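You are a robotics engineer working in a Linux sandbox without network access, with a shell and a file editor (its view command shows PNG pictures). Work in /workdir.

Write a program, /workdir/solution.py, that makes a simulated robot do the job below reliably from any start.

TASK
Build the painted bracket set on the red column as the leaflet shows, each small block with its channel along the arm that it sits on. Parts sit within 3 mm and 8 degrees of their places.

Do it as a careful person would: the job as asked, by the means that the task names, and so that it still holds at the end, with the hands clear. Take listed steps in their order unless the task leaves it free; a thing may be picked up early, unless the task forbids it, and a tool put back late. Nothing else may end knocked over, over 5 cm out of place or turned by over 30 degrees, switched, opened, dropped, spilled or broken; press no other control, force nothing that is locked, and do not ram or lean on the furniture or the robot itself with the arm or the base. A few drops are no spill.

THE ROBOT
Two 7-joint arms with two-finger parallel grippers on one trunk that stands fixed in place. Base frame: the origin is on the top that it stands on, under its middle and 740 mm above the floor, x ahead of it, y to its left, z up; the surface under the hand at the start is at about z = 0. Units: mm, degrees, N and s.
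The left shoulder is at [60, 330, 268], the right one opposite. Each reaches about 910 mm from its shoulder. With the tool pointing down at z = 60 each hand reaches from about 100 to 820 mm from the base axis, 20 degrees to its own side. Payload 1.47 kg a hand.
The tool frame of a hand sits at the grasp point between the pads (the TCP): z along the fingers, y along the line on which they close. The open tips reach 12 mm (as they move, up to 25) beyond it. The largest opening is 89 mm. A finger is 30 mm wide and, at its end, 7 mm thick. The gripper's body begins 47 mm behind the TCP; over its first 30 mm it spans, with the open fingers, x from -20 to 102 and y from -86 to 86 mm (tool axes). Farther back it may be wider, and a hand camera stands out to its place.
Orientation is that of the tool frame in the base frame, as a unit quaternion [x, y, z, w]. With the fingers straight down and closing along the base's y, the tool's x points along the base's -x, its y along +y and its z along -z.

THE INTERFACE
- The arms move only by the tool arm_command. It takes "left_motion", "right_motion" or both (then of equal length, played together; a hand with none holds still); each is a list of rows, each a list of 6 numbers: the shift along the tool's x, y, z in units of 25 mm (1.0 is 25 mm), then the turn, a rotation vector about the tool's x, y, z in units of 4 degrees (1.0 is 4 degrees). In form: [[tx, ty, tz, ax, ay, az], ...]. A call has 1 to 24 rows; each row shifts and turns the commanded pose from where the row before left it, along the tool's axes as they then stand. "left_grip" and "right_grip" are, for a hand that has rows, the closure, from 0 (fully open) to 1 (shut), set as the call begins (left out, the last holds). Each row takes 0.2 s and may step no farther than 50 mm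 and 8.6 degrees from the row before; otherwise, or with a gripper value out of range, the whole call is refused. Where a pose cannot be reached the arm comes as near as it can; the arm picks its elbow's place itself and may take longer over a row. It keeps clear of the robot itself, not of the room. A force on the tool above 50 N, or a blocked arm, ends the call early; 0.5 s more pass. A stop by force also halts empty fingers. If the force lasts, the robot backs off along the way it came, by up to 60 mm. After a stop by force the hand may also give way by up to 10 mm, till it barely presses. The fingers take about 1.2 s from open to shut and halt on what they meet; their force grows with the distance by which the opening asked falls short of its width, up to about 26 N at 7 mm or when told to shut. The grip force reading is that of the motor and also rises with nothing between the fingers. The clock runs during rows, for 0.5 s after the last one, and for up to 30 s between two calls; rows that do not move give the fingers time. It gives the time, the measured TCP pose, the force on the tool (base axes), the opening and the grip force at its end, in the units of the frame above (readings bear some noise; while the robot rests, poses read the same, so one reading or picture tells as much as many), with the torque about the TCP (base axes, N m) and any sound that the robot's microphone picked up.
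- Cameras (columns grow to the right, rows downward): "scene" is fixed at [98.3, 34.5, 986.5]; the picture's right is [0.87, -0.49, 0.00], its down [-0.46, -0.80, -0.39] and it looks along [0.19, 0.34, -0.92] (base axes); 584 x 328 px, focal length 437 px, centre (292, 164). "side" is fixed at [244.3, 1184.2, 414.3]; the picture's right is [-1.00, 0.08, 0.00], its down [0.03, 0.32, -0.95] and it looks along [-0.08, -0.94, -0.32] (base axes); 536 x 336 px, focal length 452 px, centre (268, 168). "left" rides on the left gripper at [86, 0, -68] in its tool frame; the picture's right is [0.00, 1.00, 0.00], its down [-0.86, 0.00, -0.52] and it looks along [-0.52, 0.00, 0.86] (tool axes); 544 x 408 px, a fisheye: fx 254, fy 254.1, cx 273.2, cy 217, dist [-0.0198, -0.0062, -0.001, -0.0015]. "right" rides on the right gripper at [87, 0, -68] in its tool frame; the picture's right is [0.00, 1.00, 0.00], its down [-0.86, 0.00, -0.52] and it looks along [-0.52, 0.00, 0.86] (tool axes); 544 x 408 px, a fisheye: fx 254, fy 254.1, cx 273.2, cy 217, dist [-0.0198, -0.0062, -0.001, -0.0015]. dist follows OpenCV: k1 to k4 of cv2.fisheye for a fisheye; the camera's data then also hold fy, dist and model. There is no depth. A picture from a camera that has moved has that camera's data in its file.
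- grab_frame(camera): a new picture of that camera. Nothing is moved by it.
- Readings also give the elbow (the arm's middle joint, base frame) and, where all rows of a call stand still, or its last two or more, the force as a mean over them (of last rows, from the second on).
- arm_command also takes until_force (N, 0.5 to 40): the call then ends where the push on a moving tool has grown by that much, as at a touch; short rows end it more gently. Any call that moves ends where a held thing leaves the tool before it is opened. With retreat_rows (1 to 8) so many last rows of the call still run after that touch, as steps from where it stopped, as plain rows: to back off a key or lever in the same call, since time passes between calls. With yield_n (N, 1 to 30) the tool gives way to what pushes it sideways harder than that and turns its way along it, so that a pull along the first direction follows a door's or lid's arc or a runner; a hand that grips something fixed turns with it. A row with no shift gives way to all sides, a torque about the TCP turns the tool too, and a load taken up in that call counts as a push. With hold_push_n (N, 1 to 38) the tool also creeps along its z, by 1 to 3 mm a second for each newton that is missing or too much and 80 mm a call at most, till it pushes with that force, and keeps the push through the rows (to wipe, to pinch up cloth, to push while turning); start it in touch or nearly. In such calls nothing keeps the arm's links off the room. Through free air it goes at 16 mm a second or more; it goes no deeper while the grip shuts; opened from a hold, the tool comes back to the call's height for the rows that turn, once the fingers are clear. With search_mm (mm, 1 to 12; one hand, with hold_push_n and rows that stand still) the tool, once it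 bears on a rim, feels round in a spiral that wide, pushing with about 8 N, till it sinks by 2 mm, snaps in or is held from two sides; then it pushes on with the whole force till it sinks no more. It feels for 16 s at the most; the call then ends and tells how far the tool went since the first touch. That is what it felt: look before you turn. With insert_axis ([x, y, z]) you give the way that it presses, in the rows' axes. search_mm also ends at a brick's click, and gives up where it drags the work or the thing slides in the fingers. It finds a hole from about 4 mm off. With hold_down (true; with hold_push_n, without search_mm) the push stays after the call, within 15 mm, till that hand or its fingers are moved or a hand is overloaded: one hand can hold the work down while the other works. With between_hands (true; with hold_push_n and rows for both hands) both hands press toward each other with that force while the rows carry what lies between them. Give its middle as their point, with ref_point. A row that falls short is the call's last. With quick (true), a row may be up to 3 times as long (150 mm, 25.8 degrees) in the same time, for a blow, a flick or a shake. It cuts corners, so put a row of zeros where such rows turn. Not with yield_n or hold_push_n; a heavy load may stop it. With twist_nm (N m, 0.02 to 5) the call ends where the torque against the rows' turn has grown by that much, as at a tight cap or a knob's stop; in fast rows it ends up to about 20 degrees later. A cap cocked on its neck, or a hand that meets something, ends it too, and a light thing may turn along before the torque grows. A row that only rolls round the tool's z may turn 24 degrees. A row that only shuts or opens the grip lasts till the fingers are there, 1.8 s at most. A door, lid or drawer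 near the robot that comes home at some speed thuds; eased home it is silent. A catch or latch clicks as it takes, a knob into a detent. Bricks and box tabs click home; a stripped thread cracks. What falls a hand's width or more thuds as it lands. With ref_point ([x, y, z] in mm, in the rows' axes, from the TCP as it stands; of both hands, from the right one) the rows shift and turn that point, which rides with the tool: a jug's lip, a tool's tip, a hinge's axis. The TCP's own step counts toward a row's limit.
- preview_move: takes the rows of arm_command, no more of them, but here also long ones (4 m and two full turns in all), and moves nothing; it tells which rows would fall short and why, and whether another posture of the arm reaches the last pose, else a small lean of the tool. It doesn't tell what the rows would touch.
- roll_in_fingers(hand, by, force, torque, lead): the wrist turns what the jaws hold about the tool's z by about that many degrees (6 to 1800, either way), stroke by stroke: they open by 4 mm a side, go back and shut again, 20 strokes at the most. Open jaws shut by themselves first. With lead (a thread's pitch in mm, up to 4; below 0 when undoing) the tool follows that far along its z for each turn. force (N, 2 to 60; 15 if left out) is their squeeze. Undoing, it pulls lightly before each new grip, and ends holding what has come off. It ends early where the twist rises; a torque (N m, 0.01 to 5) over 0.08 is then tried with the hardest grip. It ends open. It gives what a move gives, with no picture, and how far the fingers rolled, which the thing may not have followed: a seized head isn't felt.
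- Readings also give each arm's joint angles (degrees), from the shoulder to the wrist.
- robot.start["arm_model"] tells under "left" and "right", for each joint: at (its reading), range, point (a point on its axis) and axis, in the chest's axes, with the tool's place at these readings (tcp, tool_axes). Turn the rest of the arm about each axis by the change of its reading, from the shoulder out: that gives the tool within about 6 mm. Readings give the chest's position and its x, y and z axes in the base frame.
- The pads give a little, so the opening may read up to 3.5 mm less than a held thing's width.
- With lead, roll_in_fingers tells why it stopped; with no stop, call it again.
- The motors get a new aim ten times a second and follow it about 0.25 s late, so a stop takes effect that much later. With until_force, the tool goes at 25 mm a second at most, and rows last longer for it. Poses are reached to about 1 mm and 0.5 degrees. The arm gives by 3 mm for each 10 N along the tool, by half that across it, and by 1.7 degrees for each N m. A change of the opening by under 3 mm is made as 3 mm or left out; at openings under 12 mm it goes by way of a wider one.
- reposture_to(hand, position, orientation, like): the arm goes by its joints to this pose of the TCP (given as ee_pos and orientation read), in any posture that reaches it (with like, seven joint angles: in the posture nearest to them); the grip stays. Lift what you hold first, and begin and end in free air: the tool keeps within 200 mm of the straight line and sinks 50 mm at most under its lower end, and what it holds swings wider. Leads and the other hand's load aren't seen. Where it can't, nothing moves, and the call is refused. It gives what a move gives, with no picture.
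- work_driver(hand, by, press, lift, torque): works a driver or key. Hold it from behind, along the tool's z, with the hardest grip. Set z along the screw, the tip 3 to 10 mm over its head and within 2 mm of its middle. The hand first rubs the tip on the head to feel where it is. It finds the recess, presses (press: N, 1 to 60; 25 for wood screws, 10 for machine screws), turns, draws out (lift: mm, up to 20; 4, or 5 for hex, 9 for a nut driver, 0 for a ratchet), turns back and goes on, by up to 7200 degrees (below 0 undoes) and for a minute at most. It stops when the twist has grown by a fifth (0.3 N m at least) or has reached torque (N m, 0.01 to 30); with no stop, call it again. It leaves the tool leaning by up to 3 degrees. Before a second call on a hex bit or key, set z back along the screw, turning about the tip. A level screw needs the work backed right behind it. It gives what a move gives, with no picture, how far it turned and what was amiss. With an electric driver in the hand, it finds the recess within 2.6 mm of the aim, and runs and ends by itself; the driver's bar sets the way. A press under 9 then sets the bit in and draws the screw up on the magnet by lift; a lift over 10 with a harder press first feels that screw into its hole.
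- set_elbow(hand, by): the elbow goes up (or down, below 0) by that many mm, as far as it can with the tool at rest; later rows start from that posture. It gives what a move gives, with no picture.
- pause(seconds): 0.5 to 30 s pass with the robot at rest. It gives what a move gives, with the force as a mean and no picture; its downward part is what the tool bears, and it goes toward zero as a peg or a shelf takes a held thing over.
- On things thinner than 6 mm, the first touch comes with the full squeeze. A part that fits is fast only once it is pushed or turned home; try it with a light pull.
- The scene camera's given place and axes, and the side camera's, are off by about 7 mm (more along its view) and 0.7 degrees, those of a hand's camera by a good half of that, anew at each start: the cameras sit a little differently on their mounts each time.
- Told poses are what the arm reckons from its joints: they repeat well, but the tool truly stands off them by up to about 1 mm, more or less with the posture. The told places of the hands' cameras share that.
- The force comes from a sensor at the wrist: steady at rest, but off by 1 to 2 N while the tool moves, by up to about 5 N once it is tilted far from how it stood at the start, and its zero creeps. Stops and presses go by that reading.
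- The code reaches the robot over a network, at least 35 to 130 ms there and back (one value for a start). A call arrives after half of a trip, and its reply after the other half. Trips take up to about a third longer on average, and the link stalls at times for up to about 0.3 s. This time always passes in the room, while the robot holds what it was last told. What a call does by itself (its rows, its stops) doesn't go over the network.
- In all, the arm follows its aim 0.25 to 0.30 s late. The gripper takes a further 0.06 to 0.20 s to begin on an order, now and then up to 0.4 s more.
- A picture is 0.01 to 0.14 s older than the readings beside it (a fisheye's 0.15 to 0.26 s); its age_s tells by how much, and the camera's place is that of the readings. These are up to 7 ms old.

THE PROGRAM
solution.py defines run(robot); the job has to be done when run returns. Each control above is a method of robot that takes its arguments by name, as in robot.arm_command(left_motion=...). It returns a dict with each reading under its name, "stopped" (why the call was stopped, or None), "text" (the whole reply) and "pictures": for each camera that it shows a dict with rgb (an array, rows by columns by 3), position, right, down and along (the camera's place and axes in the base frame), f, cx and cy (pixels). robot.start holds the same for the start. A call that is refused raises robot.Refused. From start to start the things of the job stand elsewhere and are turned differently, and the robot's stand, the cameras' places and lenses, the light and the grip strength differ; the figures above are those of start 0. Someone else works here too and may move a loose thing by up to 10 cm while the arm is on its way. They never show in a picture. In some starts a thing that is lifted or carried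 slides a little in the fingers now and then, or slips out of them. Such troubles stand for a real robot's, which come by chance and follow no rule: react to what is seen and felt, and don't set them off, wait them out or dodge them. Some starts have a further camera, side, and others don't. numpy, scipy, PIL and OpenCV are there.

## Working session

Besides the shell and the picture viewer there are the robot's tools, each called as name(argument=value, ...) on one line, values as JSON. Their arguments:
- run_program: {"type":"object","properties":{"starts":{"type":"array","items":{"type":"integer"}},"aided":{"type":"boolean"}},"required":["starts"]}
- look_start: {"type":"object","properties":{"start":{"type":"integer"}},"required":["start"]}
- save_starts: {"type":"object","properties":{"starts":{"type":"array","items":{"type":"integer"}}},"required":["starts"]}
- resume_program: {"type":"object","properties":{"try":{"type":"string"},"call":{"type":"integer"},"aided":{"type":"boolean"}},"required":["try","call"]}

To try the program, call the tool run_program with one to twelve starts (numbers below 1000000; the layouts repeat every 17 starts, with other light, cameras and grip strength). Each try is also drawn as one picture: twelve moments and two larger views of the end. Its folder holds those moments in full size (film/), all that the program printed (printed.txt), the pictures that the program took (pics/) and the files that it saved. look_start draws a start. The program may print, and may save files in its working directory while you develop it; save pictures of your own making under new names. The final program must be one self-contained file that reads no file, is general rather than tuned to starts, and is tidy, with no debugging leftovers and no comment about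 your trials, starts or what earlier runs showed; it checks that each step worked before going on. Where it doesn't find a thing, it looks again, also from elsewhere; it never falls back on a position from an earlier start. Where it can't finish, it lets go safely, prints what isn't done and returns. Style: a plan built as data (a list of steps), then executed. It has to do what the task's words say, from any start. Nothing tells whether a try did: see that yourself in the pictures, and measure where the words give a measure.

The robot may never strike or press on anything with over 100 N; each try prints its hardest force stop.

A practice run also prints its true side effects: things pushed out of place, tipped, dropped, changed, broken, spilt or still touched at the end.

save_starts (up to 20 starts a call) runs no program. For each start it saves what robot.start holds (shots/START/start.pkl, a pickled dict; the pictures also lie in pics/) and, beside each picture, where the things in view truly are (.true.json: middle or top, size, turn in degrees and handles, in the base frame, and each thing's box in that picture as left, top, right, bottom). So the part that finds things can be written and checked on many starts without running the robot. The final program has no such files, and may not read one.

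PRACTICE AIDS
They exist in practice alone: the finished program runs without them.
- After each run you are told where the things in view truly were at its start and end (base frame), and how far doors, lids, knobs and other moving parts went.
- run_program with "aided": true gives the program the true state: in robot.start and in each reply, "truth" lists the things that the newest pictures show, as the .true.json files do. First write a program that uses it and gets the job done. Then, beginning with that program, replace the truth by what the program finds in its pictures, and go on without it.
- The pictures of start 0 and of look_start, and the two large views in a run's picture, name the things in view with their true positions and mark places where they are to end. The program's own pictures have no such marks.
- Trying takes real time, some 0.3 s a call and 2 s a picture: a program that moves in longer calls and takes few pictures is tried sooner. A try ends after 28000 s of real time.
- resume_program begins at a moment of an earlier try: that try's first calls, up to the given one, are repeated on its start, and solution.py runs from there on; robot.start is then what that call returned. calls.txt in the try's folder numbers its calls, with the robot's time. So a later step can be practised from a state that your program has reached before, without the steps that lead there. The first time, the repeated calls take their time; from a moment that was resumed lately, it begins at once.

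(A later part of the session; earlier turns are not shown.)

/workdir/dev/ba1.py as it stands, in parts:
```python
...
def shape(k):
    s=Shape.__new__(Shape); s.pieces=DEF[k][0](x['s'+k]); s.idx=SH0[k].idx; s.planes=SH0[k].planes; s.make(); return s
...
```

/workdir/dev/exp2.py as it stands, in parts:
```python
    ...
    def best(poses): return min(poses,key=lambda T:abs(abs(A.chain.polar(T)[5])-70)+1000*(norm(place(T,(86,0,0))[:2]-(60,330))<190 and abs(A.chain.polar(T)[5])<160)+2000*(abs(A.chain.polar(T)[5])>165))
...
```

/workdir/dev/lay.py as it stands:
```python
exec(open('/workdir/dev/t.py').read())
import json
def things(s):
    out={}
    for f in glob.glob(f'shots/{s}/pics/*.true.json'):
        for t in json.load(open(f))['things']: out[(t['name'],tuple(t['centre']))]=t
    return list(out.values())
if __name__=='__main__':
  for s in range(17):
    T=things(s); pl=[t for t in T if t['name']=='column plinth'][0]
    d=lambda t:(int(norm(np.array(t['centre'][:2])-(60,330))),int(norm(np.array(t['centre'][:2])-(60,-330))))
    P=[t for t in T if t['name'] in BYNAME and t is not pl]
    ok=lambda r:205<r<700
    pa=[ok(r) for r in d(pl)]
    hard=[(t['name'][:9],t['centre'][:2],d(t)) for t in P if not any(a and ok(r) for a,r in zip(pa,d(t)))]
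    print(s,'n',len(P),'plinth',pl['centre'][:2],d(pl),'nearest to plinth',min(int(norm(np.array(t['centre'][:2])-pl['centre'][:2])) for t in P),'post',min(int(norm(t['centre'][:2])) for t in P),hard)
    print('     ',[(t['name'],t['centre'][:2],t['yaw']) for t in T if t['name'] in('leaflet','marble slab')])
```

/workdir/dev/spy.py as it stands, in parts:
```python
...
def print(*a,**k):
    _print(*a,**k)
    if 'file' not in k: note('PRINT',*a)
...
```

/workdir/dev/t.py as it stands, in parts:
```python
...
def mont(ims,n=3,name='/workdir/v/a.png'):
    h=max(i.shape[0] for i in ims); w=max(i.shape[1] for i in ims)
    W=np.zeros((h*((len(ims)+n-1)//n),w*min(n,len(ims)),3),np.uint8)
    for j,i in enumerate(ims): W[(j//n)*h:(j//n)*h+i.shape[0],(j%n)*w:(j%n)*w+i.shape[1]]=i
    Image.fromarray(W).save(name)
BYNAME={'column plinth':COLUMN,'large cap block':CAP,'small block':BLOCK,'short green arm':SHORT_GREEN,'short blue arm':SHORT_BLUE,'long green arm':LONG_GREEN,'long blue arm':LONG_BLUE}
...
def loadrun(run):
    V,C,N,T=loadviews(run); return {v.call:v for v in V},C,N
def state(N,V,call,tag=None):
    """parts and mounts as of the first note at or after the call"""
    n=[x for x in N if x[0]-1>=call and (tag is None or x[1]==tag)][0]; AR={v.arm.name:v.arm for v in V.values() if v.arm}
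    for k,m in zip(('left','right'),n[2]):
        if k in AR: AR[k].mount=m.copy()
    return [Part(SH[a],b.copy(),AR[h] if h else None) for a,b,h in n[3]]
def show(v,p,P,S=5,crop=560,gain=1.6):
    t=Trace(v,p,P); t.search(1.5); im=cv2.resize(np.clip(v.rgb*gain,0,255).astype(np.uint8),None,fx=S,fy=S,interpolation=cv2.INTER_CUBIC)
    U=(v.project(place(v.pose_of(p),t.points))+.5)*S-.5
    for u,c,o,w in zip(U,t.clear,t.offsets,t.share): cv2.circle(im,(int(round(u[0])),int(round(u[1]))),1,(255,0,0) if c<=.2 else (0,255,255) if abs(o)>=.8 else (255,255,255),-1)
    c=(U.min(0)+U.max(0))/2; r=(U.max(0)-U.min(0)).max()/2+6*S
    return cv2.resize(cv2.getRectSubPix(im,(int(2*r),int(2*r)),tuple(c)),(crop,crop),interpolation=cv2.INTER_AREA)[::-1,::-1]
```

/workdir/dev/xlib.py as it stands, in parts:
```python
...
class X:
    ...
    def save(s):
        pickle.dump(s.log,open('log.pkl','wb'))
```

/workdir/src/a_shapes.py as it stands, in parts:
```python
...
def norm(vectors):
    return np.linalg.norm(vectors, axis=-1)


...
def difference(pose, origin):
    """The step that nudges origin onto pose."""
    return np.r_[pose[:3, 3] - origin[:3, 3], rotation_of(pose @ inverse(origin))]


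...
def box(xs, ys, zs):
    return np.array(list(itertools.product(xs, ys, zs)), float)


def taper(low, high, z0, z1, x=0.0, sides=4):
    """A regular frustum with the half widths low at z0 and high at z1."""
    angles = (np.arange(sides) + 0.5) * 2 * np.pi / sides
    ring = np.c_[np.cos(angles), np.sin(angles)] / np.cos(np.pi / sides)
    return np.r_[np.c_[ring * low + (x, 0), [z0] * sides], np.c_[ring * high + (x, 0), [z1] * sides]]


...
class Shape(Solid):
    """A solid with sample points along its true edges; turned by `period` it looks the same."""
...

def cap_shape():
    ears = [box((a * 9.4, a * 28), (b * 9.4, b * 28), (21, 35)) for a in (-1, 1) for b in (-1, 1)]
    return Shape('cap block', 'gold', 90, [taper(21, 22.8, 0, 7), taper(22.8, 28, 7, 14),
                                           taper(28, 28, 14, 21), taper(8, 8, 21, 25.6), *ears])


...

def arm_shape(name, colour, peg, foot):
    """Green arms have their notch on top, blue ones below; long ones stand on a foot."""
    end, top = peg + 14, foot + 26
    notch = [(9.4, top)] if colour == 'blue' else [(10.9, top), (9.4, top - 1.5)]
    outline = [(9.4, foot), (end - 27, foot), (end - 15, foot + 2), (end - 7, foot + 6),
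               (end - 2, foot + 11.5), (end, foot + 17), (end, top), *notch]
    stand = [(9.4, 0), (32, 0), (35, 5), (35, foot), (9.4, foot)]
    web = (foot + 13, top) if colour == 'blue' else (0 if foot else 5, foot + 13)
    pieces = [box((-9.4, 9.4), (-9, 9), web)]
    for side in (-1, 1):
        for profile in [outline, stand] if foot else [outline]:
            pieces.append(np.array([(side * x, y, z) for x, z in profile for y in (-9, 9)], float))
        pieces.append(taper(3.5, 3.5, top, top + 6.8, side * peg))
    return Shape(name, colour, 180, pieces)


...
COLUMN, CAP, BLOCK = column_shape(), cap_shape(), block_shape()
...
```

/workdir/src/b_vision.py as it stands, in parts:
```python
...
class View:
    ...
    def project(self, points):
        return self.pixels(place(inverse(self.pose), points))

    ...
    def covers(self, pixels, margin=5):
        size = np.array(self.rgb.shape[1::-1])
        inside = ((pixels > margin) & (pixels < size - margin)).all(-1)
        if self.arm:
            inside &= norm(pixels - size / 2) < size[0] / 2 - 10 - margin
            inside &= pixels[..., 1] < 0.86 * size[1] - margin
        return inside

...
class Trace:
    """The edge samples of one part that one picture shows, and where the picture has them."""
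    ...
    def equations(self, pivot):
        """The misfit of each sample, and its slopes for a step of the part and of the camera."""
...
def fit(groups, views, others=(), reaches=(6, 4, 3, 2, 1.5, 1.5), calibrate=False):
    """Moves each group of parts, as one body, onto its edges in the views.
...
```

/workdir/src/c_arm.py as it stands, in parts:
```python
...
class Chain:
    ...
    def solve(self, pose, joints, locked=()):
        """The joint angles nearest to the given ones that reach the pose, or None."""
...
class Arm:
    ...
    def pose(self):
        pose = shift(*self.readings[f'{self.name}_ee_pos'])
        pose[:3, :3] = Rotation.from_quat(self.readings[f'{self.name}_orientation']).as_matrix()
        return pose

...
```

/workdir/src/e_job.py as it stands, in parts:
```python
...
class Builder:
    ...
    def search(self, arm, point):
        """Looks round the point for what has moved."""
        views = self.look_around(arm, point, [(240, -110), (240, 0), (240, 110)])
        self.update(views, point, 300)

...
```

View /workdir/start0/pics/000_scene.png

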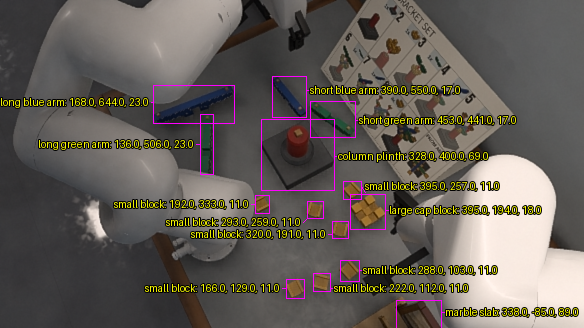

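View /workdir/runs/015_start3/film.png

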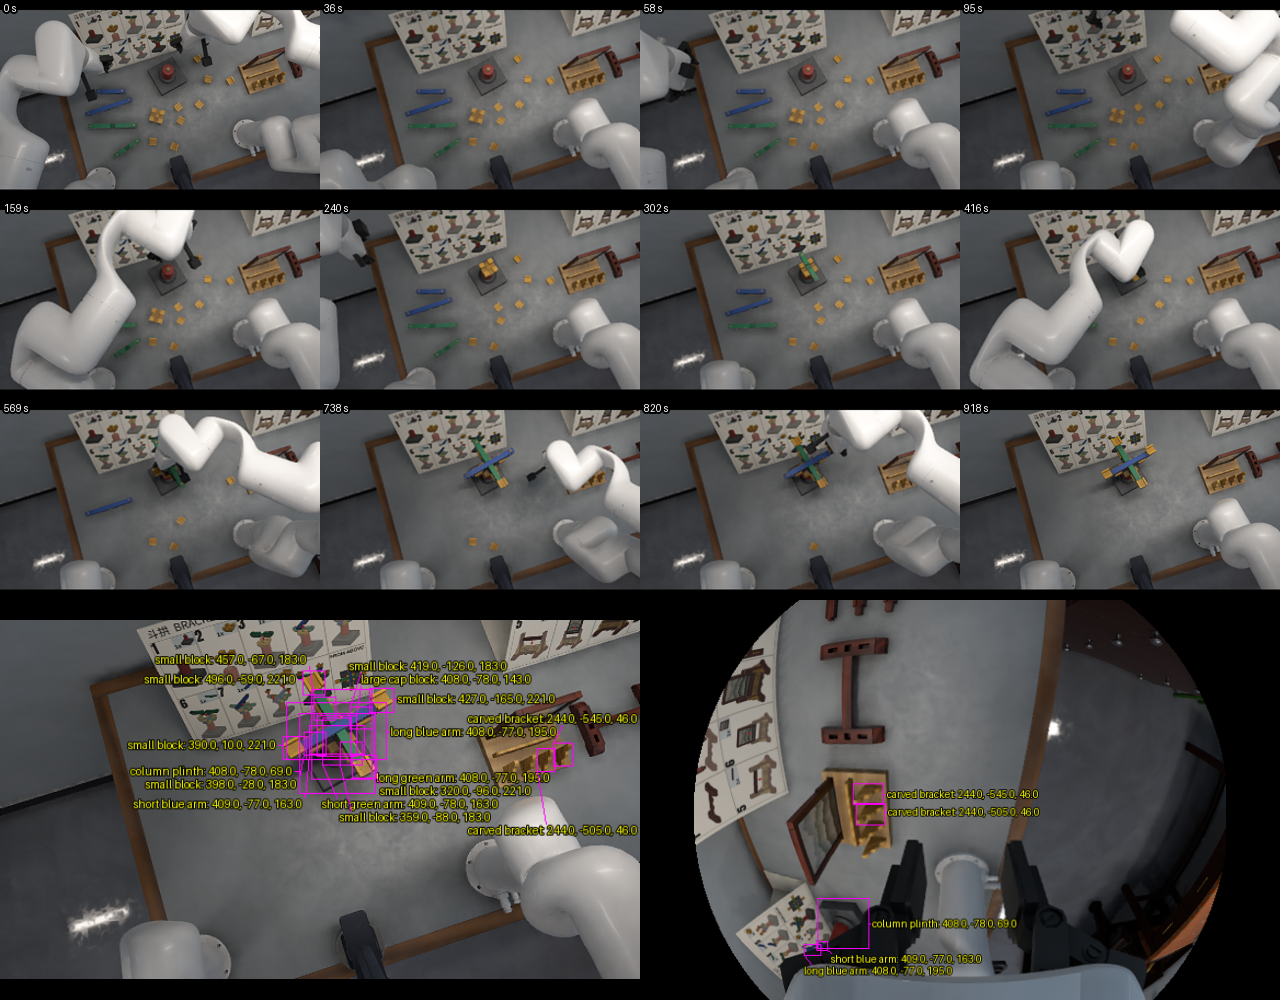

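```bash
cd /workdir && ls v/ && cat runs/015_start3/printed.txt | tail -20; python3 - <<'E'
import json
d=json.load(open('/workdir/shots/0/pics/000_scene.true.json'))
for t in d['things']: print(t)
print([k for k in d])
E
```

```text
a.png
b.png
e0.png
e1.png
e10.png
e11.png
e12.png
e2.png
e3.png
e4.png
e5.png
e6.png
e7.png
e8.png
e9.png
m0.png
m1.png
scenes0.png
scenes1.png
calls 688 pictures 98 cpu 126
{'name': 'column plinth', 'centre': [328.0, 400.0, 69.0], 'size': [130.0, 130.0, 137.0], 'yaw': -90.0, 'tilt': 0, 'foot_top_z': [0.0, 137.0], 'box': [261, 119, 334, 190]}
{'name': 'large cap block', 'centre': [395.0, 194.0, 18.0], 'size': [56.0, 56.0, 35.0], 'yaw': -87.0, 'tilt': 0, 'foot_top_z': [0.0, 35.0], 'box': [350, 194, 385, 229]}
{'name': 'short green arm', 'centre': [453.0, 441.0, 17.0], 'size': [128.0, 18.0, 33.0], 'yaw': -69.0, 'tilt': 0, 'foot_top_z': [0.0, 33.0], 'box': [310, 101, 355, 137]}
{'name': 'short blue arm', 'centre': [390.0, 550.0, 17.0], 'size': [128.0, 18.0, 33.0], 'yaw': 95.0, 'tilt': 0, 'foot_top_z': [0.0, 33.0], 'box': [272, 76, 306, 117]}
{'name': 'small block', 'centre': [395.0, 257.0, 11.0], 'size': [30.0, 30.0, 21.0], 'yaw': -81.0, 'tilt': 0, 'foot_top_z': [0.0, 21.0], 'box': [343, 181, 361, 199]}
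{'name': 'small block', 'centre': [166.0, 129.0, 11.0], 'size': [30.0, 30.0, 21.0], 'yaw': -93.0, 'tilt': 0, 'foot_top_z': [0.0, 21.0], 'box': [286, 279, 304, 298]}
{'name': 'small block', 'centre': [293.0, 259.0, 11.0], 'size': [30.0, 30.0, 21.0], 'yaw': 43.0, 'tilt': 0, 'foot_top_z': [0.0, 21.0], 'box': [307, 201, 323, 218]}
{'name': 'small block', 'centre': [222.0, 112.0, 11.0], 'size': [30.0, 30.0, 21.0], 'yaw': -45.0, 'tilt': 0, 'foot_top_z': [0.0, 21.0], 'box': [313, 273, 330, 291]}
{'name': 'long green arm', 'centre': [136.0, 506.0, 23.0], 'size': [208.0, 18.0, 45.0], 'yaw': 61.0, 'tilt': 0, 'foot_top_z': [0.0, 45.0], 'box': [200, 114, 213, 174]}
{'name': 'long blue arm', 'centre': [168.0, 644.0, 23.0], 'size': [208.0, 18.0, 45.0], 'yaw': 175.0, 'tilt': 0, 'foot_top_z': [0.0, 45.0], 'box': [153, 85, 234, 123]}
{'name': 'small block', 'centre': [192.0, 333.0, 11.0], 'size': [30.0, 30.0, 21.0], 'yaw': 178.0, 'tilt': 0, 'foot_top_z': [0.0, 21.0], 'box': [255, 195, 269, 213]}
{'name': 'small block', 'centre': [320.0, 191.0, 11.0], 'size': [30.0, 30.0, 21.0], 'yaw': 45.0, 'tilt': 0, 'foot_top_z': [0.0, 21.0], 'box': [332, 221, 348, 238]}
{'name': 'small block', 'centre': [288.0, 103.0, 11.0], 'size': [30.0, 30.0, 21.0], 'yaw': 100.0, 'tilt': 0, 'foot_top_z': [0.0, 21.0], 'box': [340, 260, 359, 281]}
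{'name': 'small block', 'centre': [469.0, 161.0, 11.0], 'size': [30.0, 30.0, 21.0], 'yaw': 6.0, 'tilt': 0, 'foot_top_z': [0.0, 21.0]}
{'name': 'marble slab', 'centre': [338.0, -85.0, 89.0], 'size': [147.0, 14.0, 165.0], 'yaw': -90.0, 'tilt': 0, 'foot_top_z': [6.0, 171.0], 'box': [396, 300, 441, 328]}
{'name': 'carved bracket', 'centre': [244.0, -25.0, 46.0], 'size': [36.0, 8.0, 77.0], 'yaw': -180.0, 'tilt': 0, 'foot_top_z': [7.0, 84.0]}
['time_s', 'things']
```

```bash
cd /workdir && cat > /tmp/lf.py <<'E'
exec(open('/workdir/dev/t.py').read())
V,C,N=loadrun('015_start3')
state(N,V,60)
# rectified top view of the leaflet area from the nearest pictures
vs=list(V.values())
xs=np.arange(380,760,0.3); ys=np.arange(-260,240,0.3)
P=np.dstack([*np.meshgrid(xs,ys,indexing='ij'),np.zeros((len(xs),len(ys)))])
acc=np.zeros(P.shape[:2]+(3,)); best=np.zeros(P.shape[:2])
for v in vs[:18]:
    px=v.project(P).astype(np.float32); ok=v.covers(px,20)&(px[...,1]<230)
    r=v.pose[:3,3]-P; w=ok*r[...,2]/norm(r)**2
    im=cv2.remap(v.rgb,px[...,0],px[...,1],cv2.INTER_CUBIC)
    m=w>best; acc[m]=im[m]; best[m]=w[m]
Image.fromarray(np.clip(acc*1.5,0,255).astype(np.uint8)[::-1,::-1]).save('v/a.png')
E
OMP_NUM_THREADS=1 python3 /tmp/lf.py
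```

```text
(no output)
```

View /workdir/v/a.png

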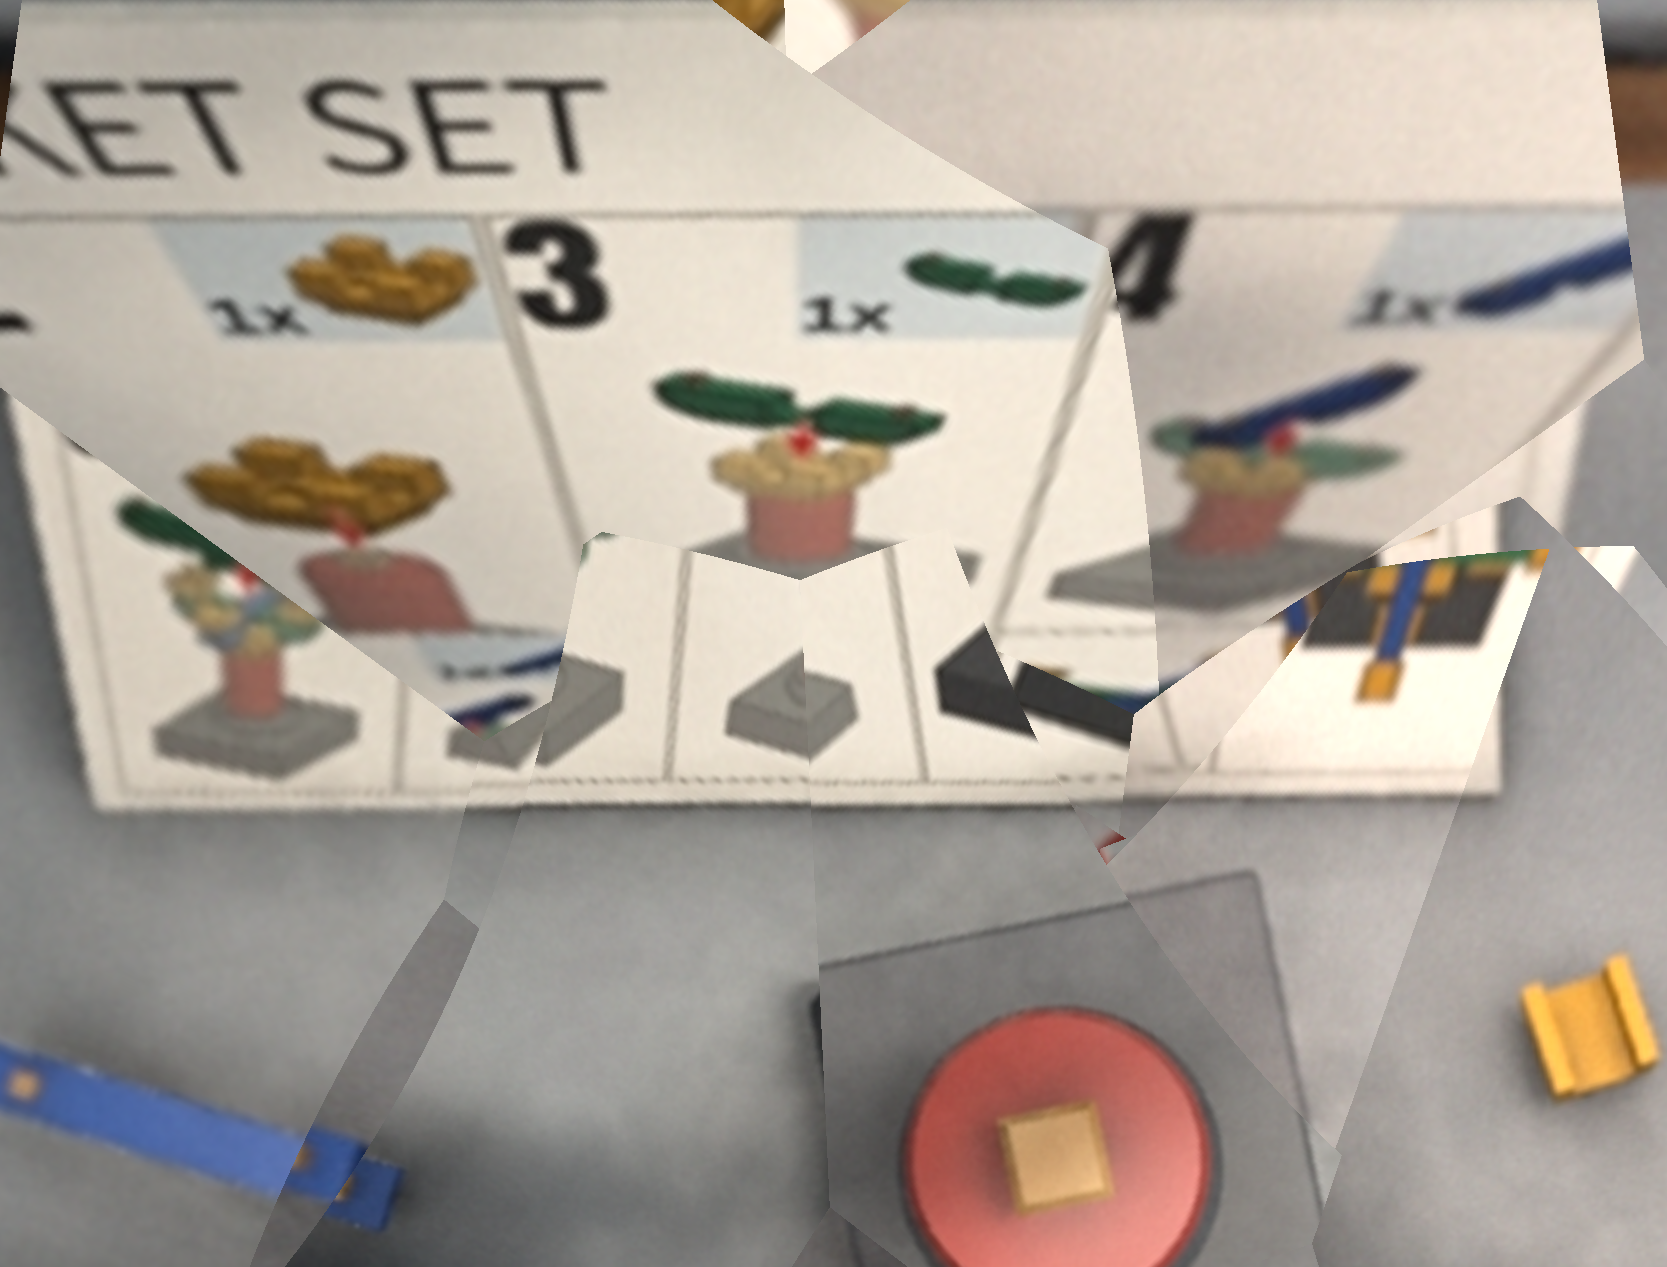

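```bash
cd /workdir && cat > /tmp/lf.py <<'E'
exec(open('/workdir/dev/t.py').read())
V,C,N=loadrun('015_start3')
vs=list(V.values())
ims=[np.clip(v.rgb*1.3,0,255).astype(np.uint8)[::-1,::-1] for v in vs[:18]]
mont([cv2.resize(i,None,fx=.5,fy=.5,interpolation=cv2.INTER_AREA) for i in ims],6)
E
OMP_NUM_THREADS=1 python3 /tmp/lf.py
```

```text
(no output)
```

View /workdir/v/a.png

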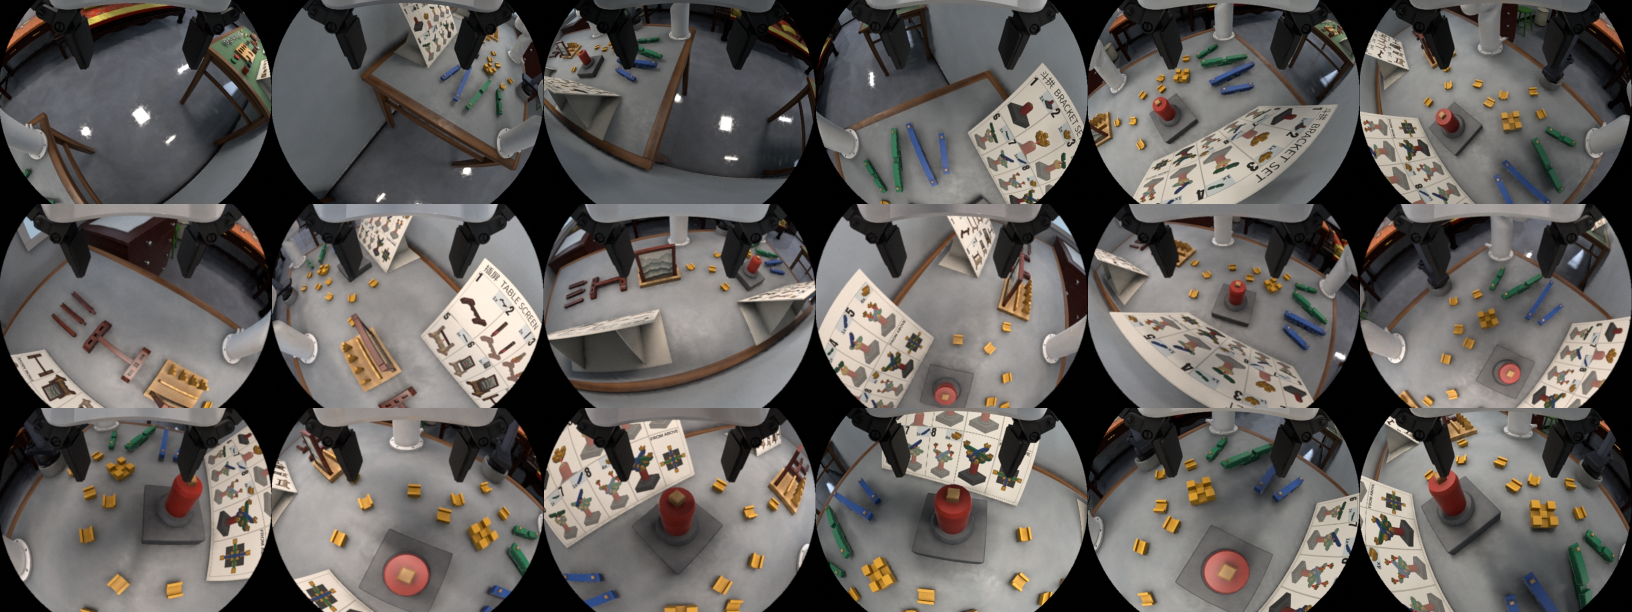

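```bash
cd /workdir && cat > /tmp/l2.py <<'E'
exec(open('/workdir/dev/lay.py').read().split("if __name__")[0])
names=set()
for s in range(17):
    T=things(s); names|={t['name'] for t in T}
    pl=[t for t in T if t['name']=='column plinth'][0]
    P=np.array([t['centre'][:2] for t in T if t['name'] in BYNAME and t is not pl])
    d=np.array(pl['centre'][:2])-P.mean(0)
    print(s,pl['centre'][:2],pl['yaw'],'parts->plinth dir',round(math.degrees(math.atan2(d[1],d[0]))),[(t['name'],t['centre'][:2],t['yaw']) for t in T if t['name'] in('leaflet','marble slab')])
print(names)
E
OMP_NUM_THREADS=1 python3 /tmp/l2.py
```

```text
0 [328.0, 400.0] -90.0 parts->plinth dir 74 [('marble slab', [338.0, -85.0], -90.0)]
1 [324.0, 486.0] -92.0 parts->plinth dir 75 [('marble slab', [338.0, 15.0], -90.0), ('leaflet', [625.0, 519.0], -90.0)]
2 [324.0, 66.0] -15.0 parts->plinth dir -65 [('leaflet', [607.0, 104.0], -91.0)]
3 [408.0, -78.0] -168.0 parts->plinth dir -22 [('leaflet', [612.0, 1.0], -90.0), ('marble slab', [338.0, -485.0], -90.0)]
4 [377.0, 55.0] -177.0 parts->plinth dir 19 [('leaflet', [613.0, 27.0], -91.0), ('marble slab', [338.0, -385.0], -90.0)]
5 [364.0, 198.0] 7.0 parts->plinth dir 39 [('leaflet', [576.0, 171.0], -95.0), ('marble slab', [338.0, -285.0], -90.0)]
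6 [232.0, 16.0] 13.0 parts->plinth dir 147 [('leaflet', [620.0, -71.0], -91.0)]
7 [322.0, 501.0] -107.0 parts->plinth dir 54 [('marble slab', [338.0, 15.0], -90.0), ('leaflet', [567.0, -220.0], -90.0)]
8 [382.0, 7.0] -82.0 parts->plinth dir 42 [('leaflet', [602.0, 0.0], -90.0)]
9 [317.0, -26.0] -90.0 parts->plinth dir 130 [('leaflet', [606.0, 32.0], -90.0), ('marble slab', [338.0, -485.0], -90.0)]
10 [277.0, -17.0] 101.0 parts->plinth dir 112 [('leaflet', [626.0, -23.0], -90.0), ('marble slab', [338.0, -485.0], -90.0)]
11 [282.0, 394.0] -94.0 parts->plinth dir 104 [('marble slab', [338.0, -85.0], -90.0)]
12 [274.0, 9.0] 113.0 parts->plinth dir 116 [('leaflet', [605.0, 46.0], -91.0), ('marble slab', [338.0, -485.0], -90.0)]
13 [333.0, 15.0] -6.0 parts->plinth dir 79 [('leaflet', [602.0, 0.0], -90.0), ('marble slab', [338.0, -485.0], -90.0)]
14 [375.0, 150.0] -133.0 parts->plinth dir 27 [('leaflet', [609.0, 206.0], -88.0), ('marble slab', [338.0, -285.0], -90.0)]
15 [328.0, 400.0] -90.0 parts->plinth dir 62 [('marble slab', [338.0, -85.0], -90.0)]
16 [328.0, 350.0] -90.0 parts->plinth dir 78 [('leaflet', [582.0, 285.0], -92.0), ('marble slab', [338.0, -135.0], -90.0)]
{'carved panel', 'short blue arm', 'short green arm', 'long blue arm', 'marble slab', 'leaflet', 'column plinth', 'long green arm', 'small block', 'large cap block', 'carved bracket'}
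```

```bash
cd /workdir && cat > /tmp/lf.py <<'E'
exec(open('/workdir/dev/t.py').read())
V,C,N=loadrun('015_start3')
state(N,V,60)
vs=list(V.values())
# leaflet plane: foot line from the mosaic; try a lean
foot_x=760-805*0.3
best=None
ims=[]
for k in (3,4,15,14):
    v=vs[k]; lean=math.radians(52)
    us=np.arange(230,-230,-0.55); ws=np.arange(260,-10,-0.55)
    U,W=np.meshgrid(us,ws)
    P=np.dstack([foot_x+W*math.cos(lean),U,W*math.sin(lean)])
    px=v.project(P).astype(np.float32)
    ims.append(np.clip(cv2.remap(v.rgb,px[...,0],px[...,1],cv2.INTER_CUBIC)*1.3,0,255).astype(np.uint8))
mont(ims,2)
E
OMP_NUM_THREADS=1 python3 /tmp/lf.py
```

```text
(no output)
```

View /workdir/v/a.png

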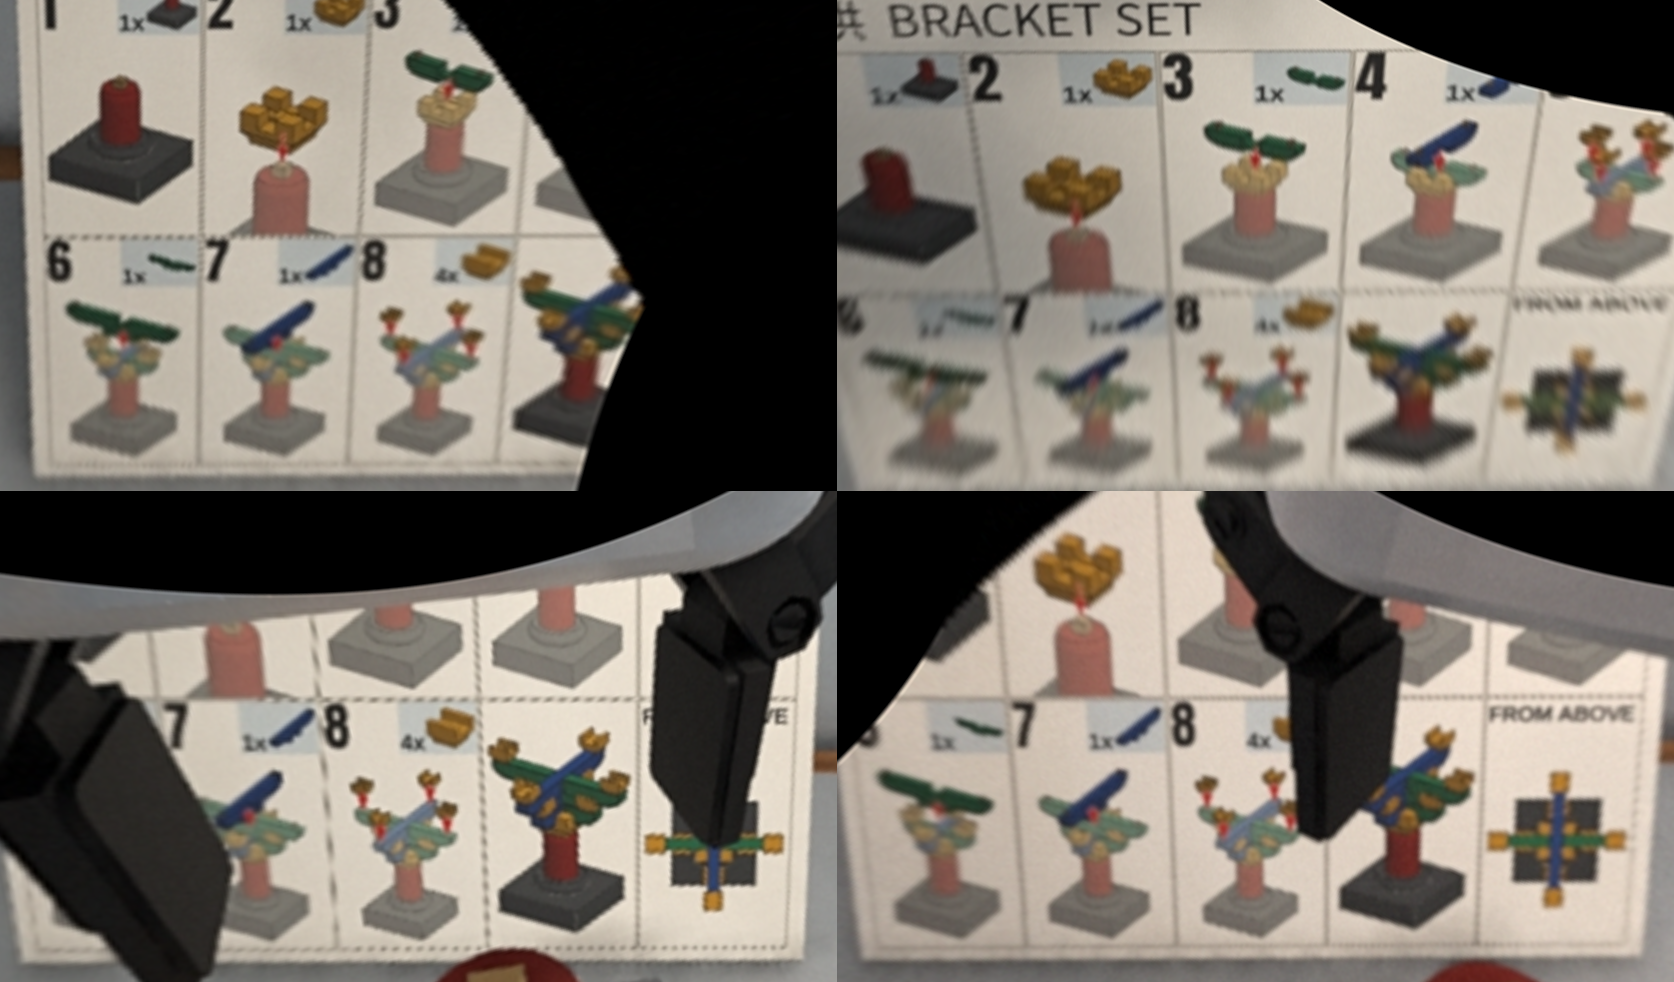

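```bash
cd /workdir && python3 - <<'E'
import re
p='src/a_shapes.py'; s=open(p).read()
a=s.index('def cap_shape'); b=s.index('def arm_shape')
s=s[:a]+'''def ear(xs, ys, foot, top):
    """A post beside a channel, chamfered at the top toward the channel."""
    narrow = [[value + 1.5 * np.sign(value) * (abs(value) < 10) for value in values] for values in (xs, ys)]
    return np.r_[box(xs, ys, (foot, top - 1.5)), box(*narrow, (top,))]


def cap_shape():
    ears = [ear((a * 9.4, a * 28), (b * 9.4, b * 28), 21, 35) for a in (-1, 1) for b in (-1, 1)]
    return Shape('cap block', 'gold', 90, [taper(21, 22.8, 0, 7), taper(22.8, 28, 7, 14),
                                           taper(28, 28, 14, 21), taper(8, 8, 21, 25.6), *ears])


def block_shape():
    ears = [ear((-15, 15), (side * 9.4, side * 15), 12.5, 20.7) for side in (-1, 1)]
    return Shape('small block', 'gold', 180, [taper(11, 12.2, 0, 4.1), taper(12.2, 15, 4.1, 8.2),
                                              taper(15, 15, 8.2, 12.5), *ears])


'''+s[b:]
open(p,'w').write(s)
E
cat > /tmp/z1.py <<'E'
exec(open('/workdir/dev/t.py').read())
ims=[]
for run in ('015_start3','015_start9'):
    V,C,N=loadrun(run)
    ov=[n for n in N if n[1]=='over']
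    for n in (ov[0],ov[3]):
        P=state(N,V,n[0]-1,'over'); held=[p for p in P if p.holder][0]
        vs=[v for c,v in V.items() if c<n[0]][-2:]
        a=fit([([held],(3,.5,.5,.5,1,.5))],vs,P)
        print(run,held.shape.name,a)
        ims.append(show(vs[1],held,P,S=7,crop=620))
mont(ims,2)
E
OMP_NUM_THREADS=1 python3 /tmp/z1.py
```

```text
015_start3 cap block [0.63]
015_start3 small block [0.6]
015_start9 cap block [0.78]
015_start9 small block [0.73]
```

View /workdir/v/a.png

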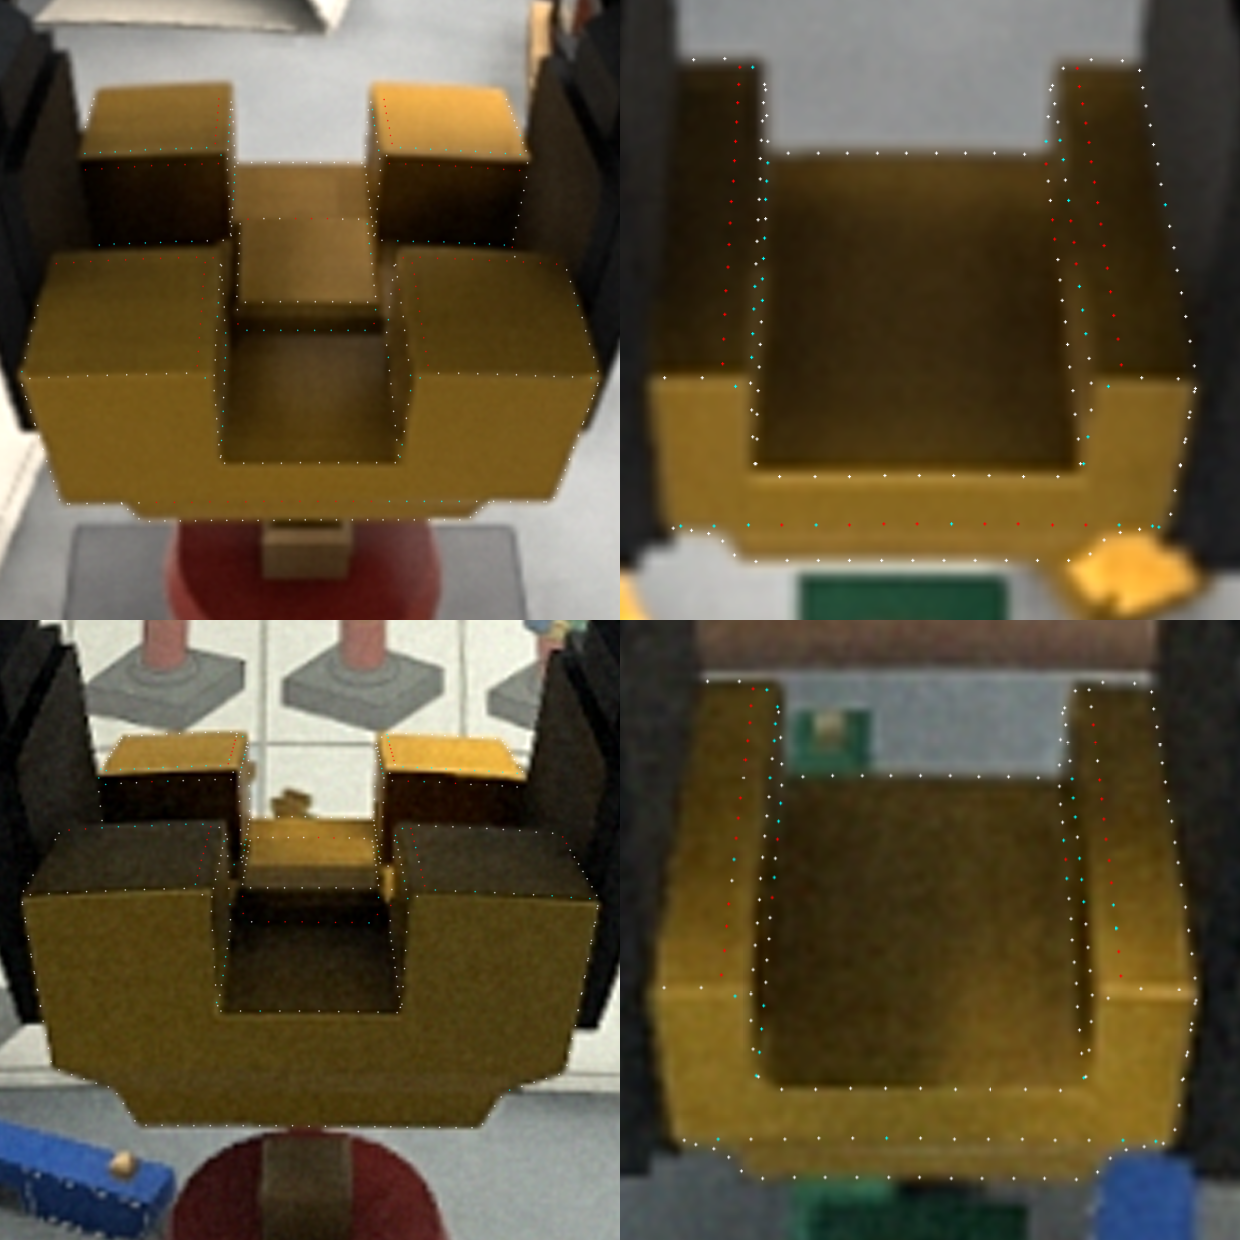

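```bash
cd /workdir && python3 - <<'E'
p='src/a_shapes.py'; s=open(p).read()
a=s.index('def ear('); b=s.index('def arm_shape')
s=s[:a]+'''def cap_shape():
    ears = [box((a * 9.4, a * 28), (b * 9.4, b * 28), (21, 35)) for a in (-1, 1) for b in (-1, 1)]
    return Shape('cap block', 'gold', 90, [taper(21, 22.8, 0, 7), taper(22.8, 28, 7, 14),
                                           taper(28, 28, 14, 21), taper(8, 8, 21, 25.6), *ears])


def block_shape():
    ears = [box((-15, 15), (side * 9.4, side * 15), (12.5, 20.7)) for side in (-1, 1)]
    return Shape('small block', 'gold', 180, [taper(11, 12.2, 0, 4.1), taper(12.2, 15, 4.1, 8.2),
                                              taper(15, 15, 8.2, 12.5), *ears])


'''+s[b:]
open(p,'w').write(s)
E
cat > dev/shapefit.py <<'E'
exec(open('/workdir/dev/t.py').read())
import sys
def blk(w,c,fl,top,z1,z2,w0,w1):
    ears=[box((-w,w),(s*c,s*w),(fl,top)) for s in (-1,1)]
    return Shape('small block','gold',180,[taper(w0,w1,0,z1),taper(w1,w,z1,z2),taper(w,w,z2,fl),*ears])
def cap(w,c,fl,top,z1,z2,w0,w1,b,bz):
    ears=[box((a*c,a*w),(s*c,s*w),(fl,top)) for s in (-1,1) for a in (-1,1)]
    return Shape('cap block','gold',90,[taper(w0,w1,0,z1),taper(w1,w,z1,z2),taper(w,w,z2,fl),taper(b,b,fl,bz),*ears])
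def col(w,z0,z1,r,r2,zr,zt,t,t2,zc,ztop):
    tenon=np.r_[taper(t,t,zt,zc),taper(t2,t2,zc,ztop)[4:]]
    return Shape('column','red',90,[taper(w,w,z0,z1),tenon,taper(r,r2,zr,zt,sides=32)],smooth=[taper(r,r,z1,zr,sides=32),taper(36,36,z1,46,sides=16)])
M={'b':(blk,[15,9.4,12.5,20.7,4.1,8.2,11,12.2]),'c':(cap,[28,9.4,21,35,7,14,21,22.8,8,25.6]),'p':(col,[64.8,2.5,36.3,24,22,117,126,7,5.9,136,138])}
mk,x=M[sys.argv[1]]; x=np.array(x,float); x0=x.copy(); name=mk(*x).name; inst=[]
for run in sys.argv[2:]:
    V,C,N=loadrun(run)
    for j,n in enumerate(N):
        vs=[v for c,v in V.items() if c<n[0]][-2:]
        if n[1] in('over','gripped'):
            P=state(N,V,n[0]-1,n[1])
            if n[1]=='over':
                if name=='column':
                    if len(n[4])==1: inst.append((P[-1],vs,P,(3,3,.3,.05,.05,2)))
                    continue
                p=[p for p in P if p.holder][0]; vs=vs[-1:]; d=(3,.5,.5,.5,1,.5)
            else: p=min(P,key=lambda p:norm(p.middle-vs[-1].tool[:3,3])); d=(3,3,.5,.1,.1,3)
            if p.shape.name==name: inst.append((p,vs,P,d))
        if n[1]=='prepare' and name=='column':
            P=state(N,V,n[0]-1,n[1]); inst.append((P[-1],[v for c,v in V.items() if c<n[0]][-6:],P,(3,3,.3,.05,.05,2)))
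print(len(inst)); starts=[i[0].pose.copy() for i in inst]
for it in range(5):
    sh=mk(*x); D=[(mk(*(x+1e-4*e)).points-sh.points)/1e-4 for e in np.eye(len(x))]
    if name=='column': COLUMN=sh
    H=np.eye(len(x))/1.0**2; g=(x-x0)/1.0**2; ag=[]
    for (p,vs,P,d),s0 in zip(inst,starts):
        p.shape=sh; p.pose=s0.copy(); ag.append(fit([([p],d)],vs,P,(3,2,1.5,1.5))[0])
        k=len(x); A=np.zeros((k+6,k+6)); A[k:,k:]=np.diag(1/np.array(d)**2); b=np.r_[np.zeros(k),difference(p.pose,s0)/np.array(d)**2]
        for v in vs:
            t=Trace(v,p,P)
            if len(t.points)<5: continue
            t.search(1.5); r,J,_=t.equations(p.pose[:3,3]); idx=cdist(t.points,sh.points).argmin(1)
            Jx=np.stack([((dd[idx]@p.pose[:3,:3].T)*J[:,:3]).sum(1) for dd in D],1); S=np.c_[Jx,J]
            w=t.clear*t.share/(1+(r/.6)**2)**2/.6**2/2; A+=S.T@(S*w[:,None]); b+=S.T@(w*r)
        K=A[:k,k:]@np.linalg.inv(A[k:,k:]); H+=A[:k,:k]-K@A[k:,:k]; g+=b[:k]-K@b[k:]
    x=x-np.linalg.solve(H,g); print(round(np.mean(ag),3),x,flush=True)
print('sd',np.sqrt(np.diag(np.linalg.inv(H))))
E
R="015_start3 015_start9 015_start11 015_start7"
(OMP_NUM_THREADS=1 python3 dev/shapefit.py b $R > /tmp/b.txt 2>&1 &  OMP_NUM_THREADS=1 python3 dev/shapefit.py c $R >/tmp/c.txt 2>&1;  OMP_NUM_THREADS=1 python3 dev/shapefit.py p $R >/tmp/p.txt 2>&1; wait); tail -n 7 /tmp/b.txt /tmp/c.txt /tmp/p.txt
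python3 - <<'E'
import pickle
C,N=pickle.load(open('/workdir/runs/015_start3/log.pkl','rb'))
print({(t['name'],tuple(t['foot_top_z'])) for c in C[-120:] for t in c[2].get('truth',[]) if t['centre'][2]>60 and t['tilt']==0})
E
```

```text
==> /tmp/b.txt <==
57
0.871 [14.97  9.4  12.65 20.76  4.16  8.22 10.89 12.13]
0.877 [14.95  9.41 12.72 20.78  4.19  8.22 10.84 12.1 ]
0.878 [14.94  9.41 12.76 20.79  4.21  8.21 10.81 12.08]
0.88 [14.94  9.41 12.78 20.81  4.24  8.2  10.79 12.07]
0.881 [14.93  9.41 12.79 20.81  4.25  8.19 10.78 12.08]
sd [0.01 0.02 0.07 0.06 0.35 0.07 0.07 0.19]

==> /tmp/c.txt <==
11
Traceback (most recent call last):
  File "/workdir/dev/shapefit.py", line 31, in <module>
    sh=mk(*x); D=[(mk(*(x+1e-4*e)).points-sh.points)/1e-4 for e in np.eye(len(x))]
                   ~~~~~~~~~~~~~~~~~~~~~~^~~~~~~~~~
ValueError: operands could not be broadcast together with shapes (740,3) (744,3) 

==> /tmp/p.txt <==
9
0.849 [ 64.81   2.24  36.13  24.    22.02 117.   126.14   7.02   5.82 135.96 138.23]
0.857 [ 64.82   2.18  36.02  24.    22.03 117.   126.21   7.04   5.76 135.99 138.41]
0.858 [ 64.83   2.19  35.95  24.    22.03 117.   126.25   7.04   5.73 136.12 138.53]
0.856 [ 64.84   2.2   35.91  24.    22.03 117.   126.27   7.04   5.7  136.18 138.6 ]
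0.858 [ 64.84   2.22  35.88  24.    22.03 117.   126.27   7.04   5.68 136.22 138.64]
sd [0.03 0.28 0.13 1.   0.02 1.   0.12 0.04 0.04 0.62 0.14]
{('marble slab', (6.0, 171.0)), ('small block', (221.0, 242.0)), ('long green arm', (173.0, 218.0)), ('small block', (212.0, 233.0)), ('leaflet', (0.0, 265.0)), ('small block', (221.0, 243.0)), ('small block', (246.0, 268.0)), ('small block', (174.0, 195.0)), ('small block', (213.0, 234.0)), ('long blue arm', (172.0, 219.0)), ('small block', (211.0, 232.0)), ('small block', (213.0, 235.0)), ('small block', (243.0, 264.0)), ('small block', (172.0, 193.0)), ('long blue arm', (173.0, 218.0)), ('small block', (249.0, 270.0)), ('small block', (242.0, 263.0)), ('small block', (220.0, 242.0)), ('small block', (172.0, 194.0)), ('short green arm', (146.0, 179.0)), ('large cap block', (125.0, 160.0)), ('small block', (248.0, 269.0)), ('small block', (210.0, 231.0)), ('short green arm', (146.0, 180.0)), ('long green arm', (172.0, 219.0)), ('column plinth', (0.0, 137.0)), ('small block', (247.0, 268.0)), ('short blue arm', (146.0, 179.0))}
```

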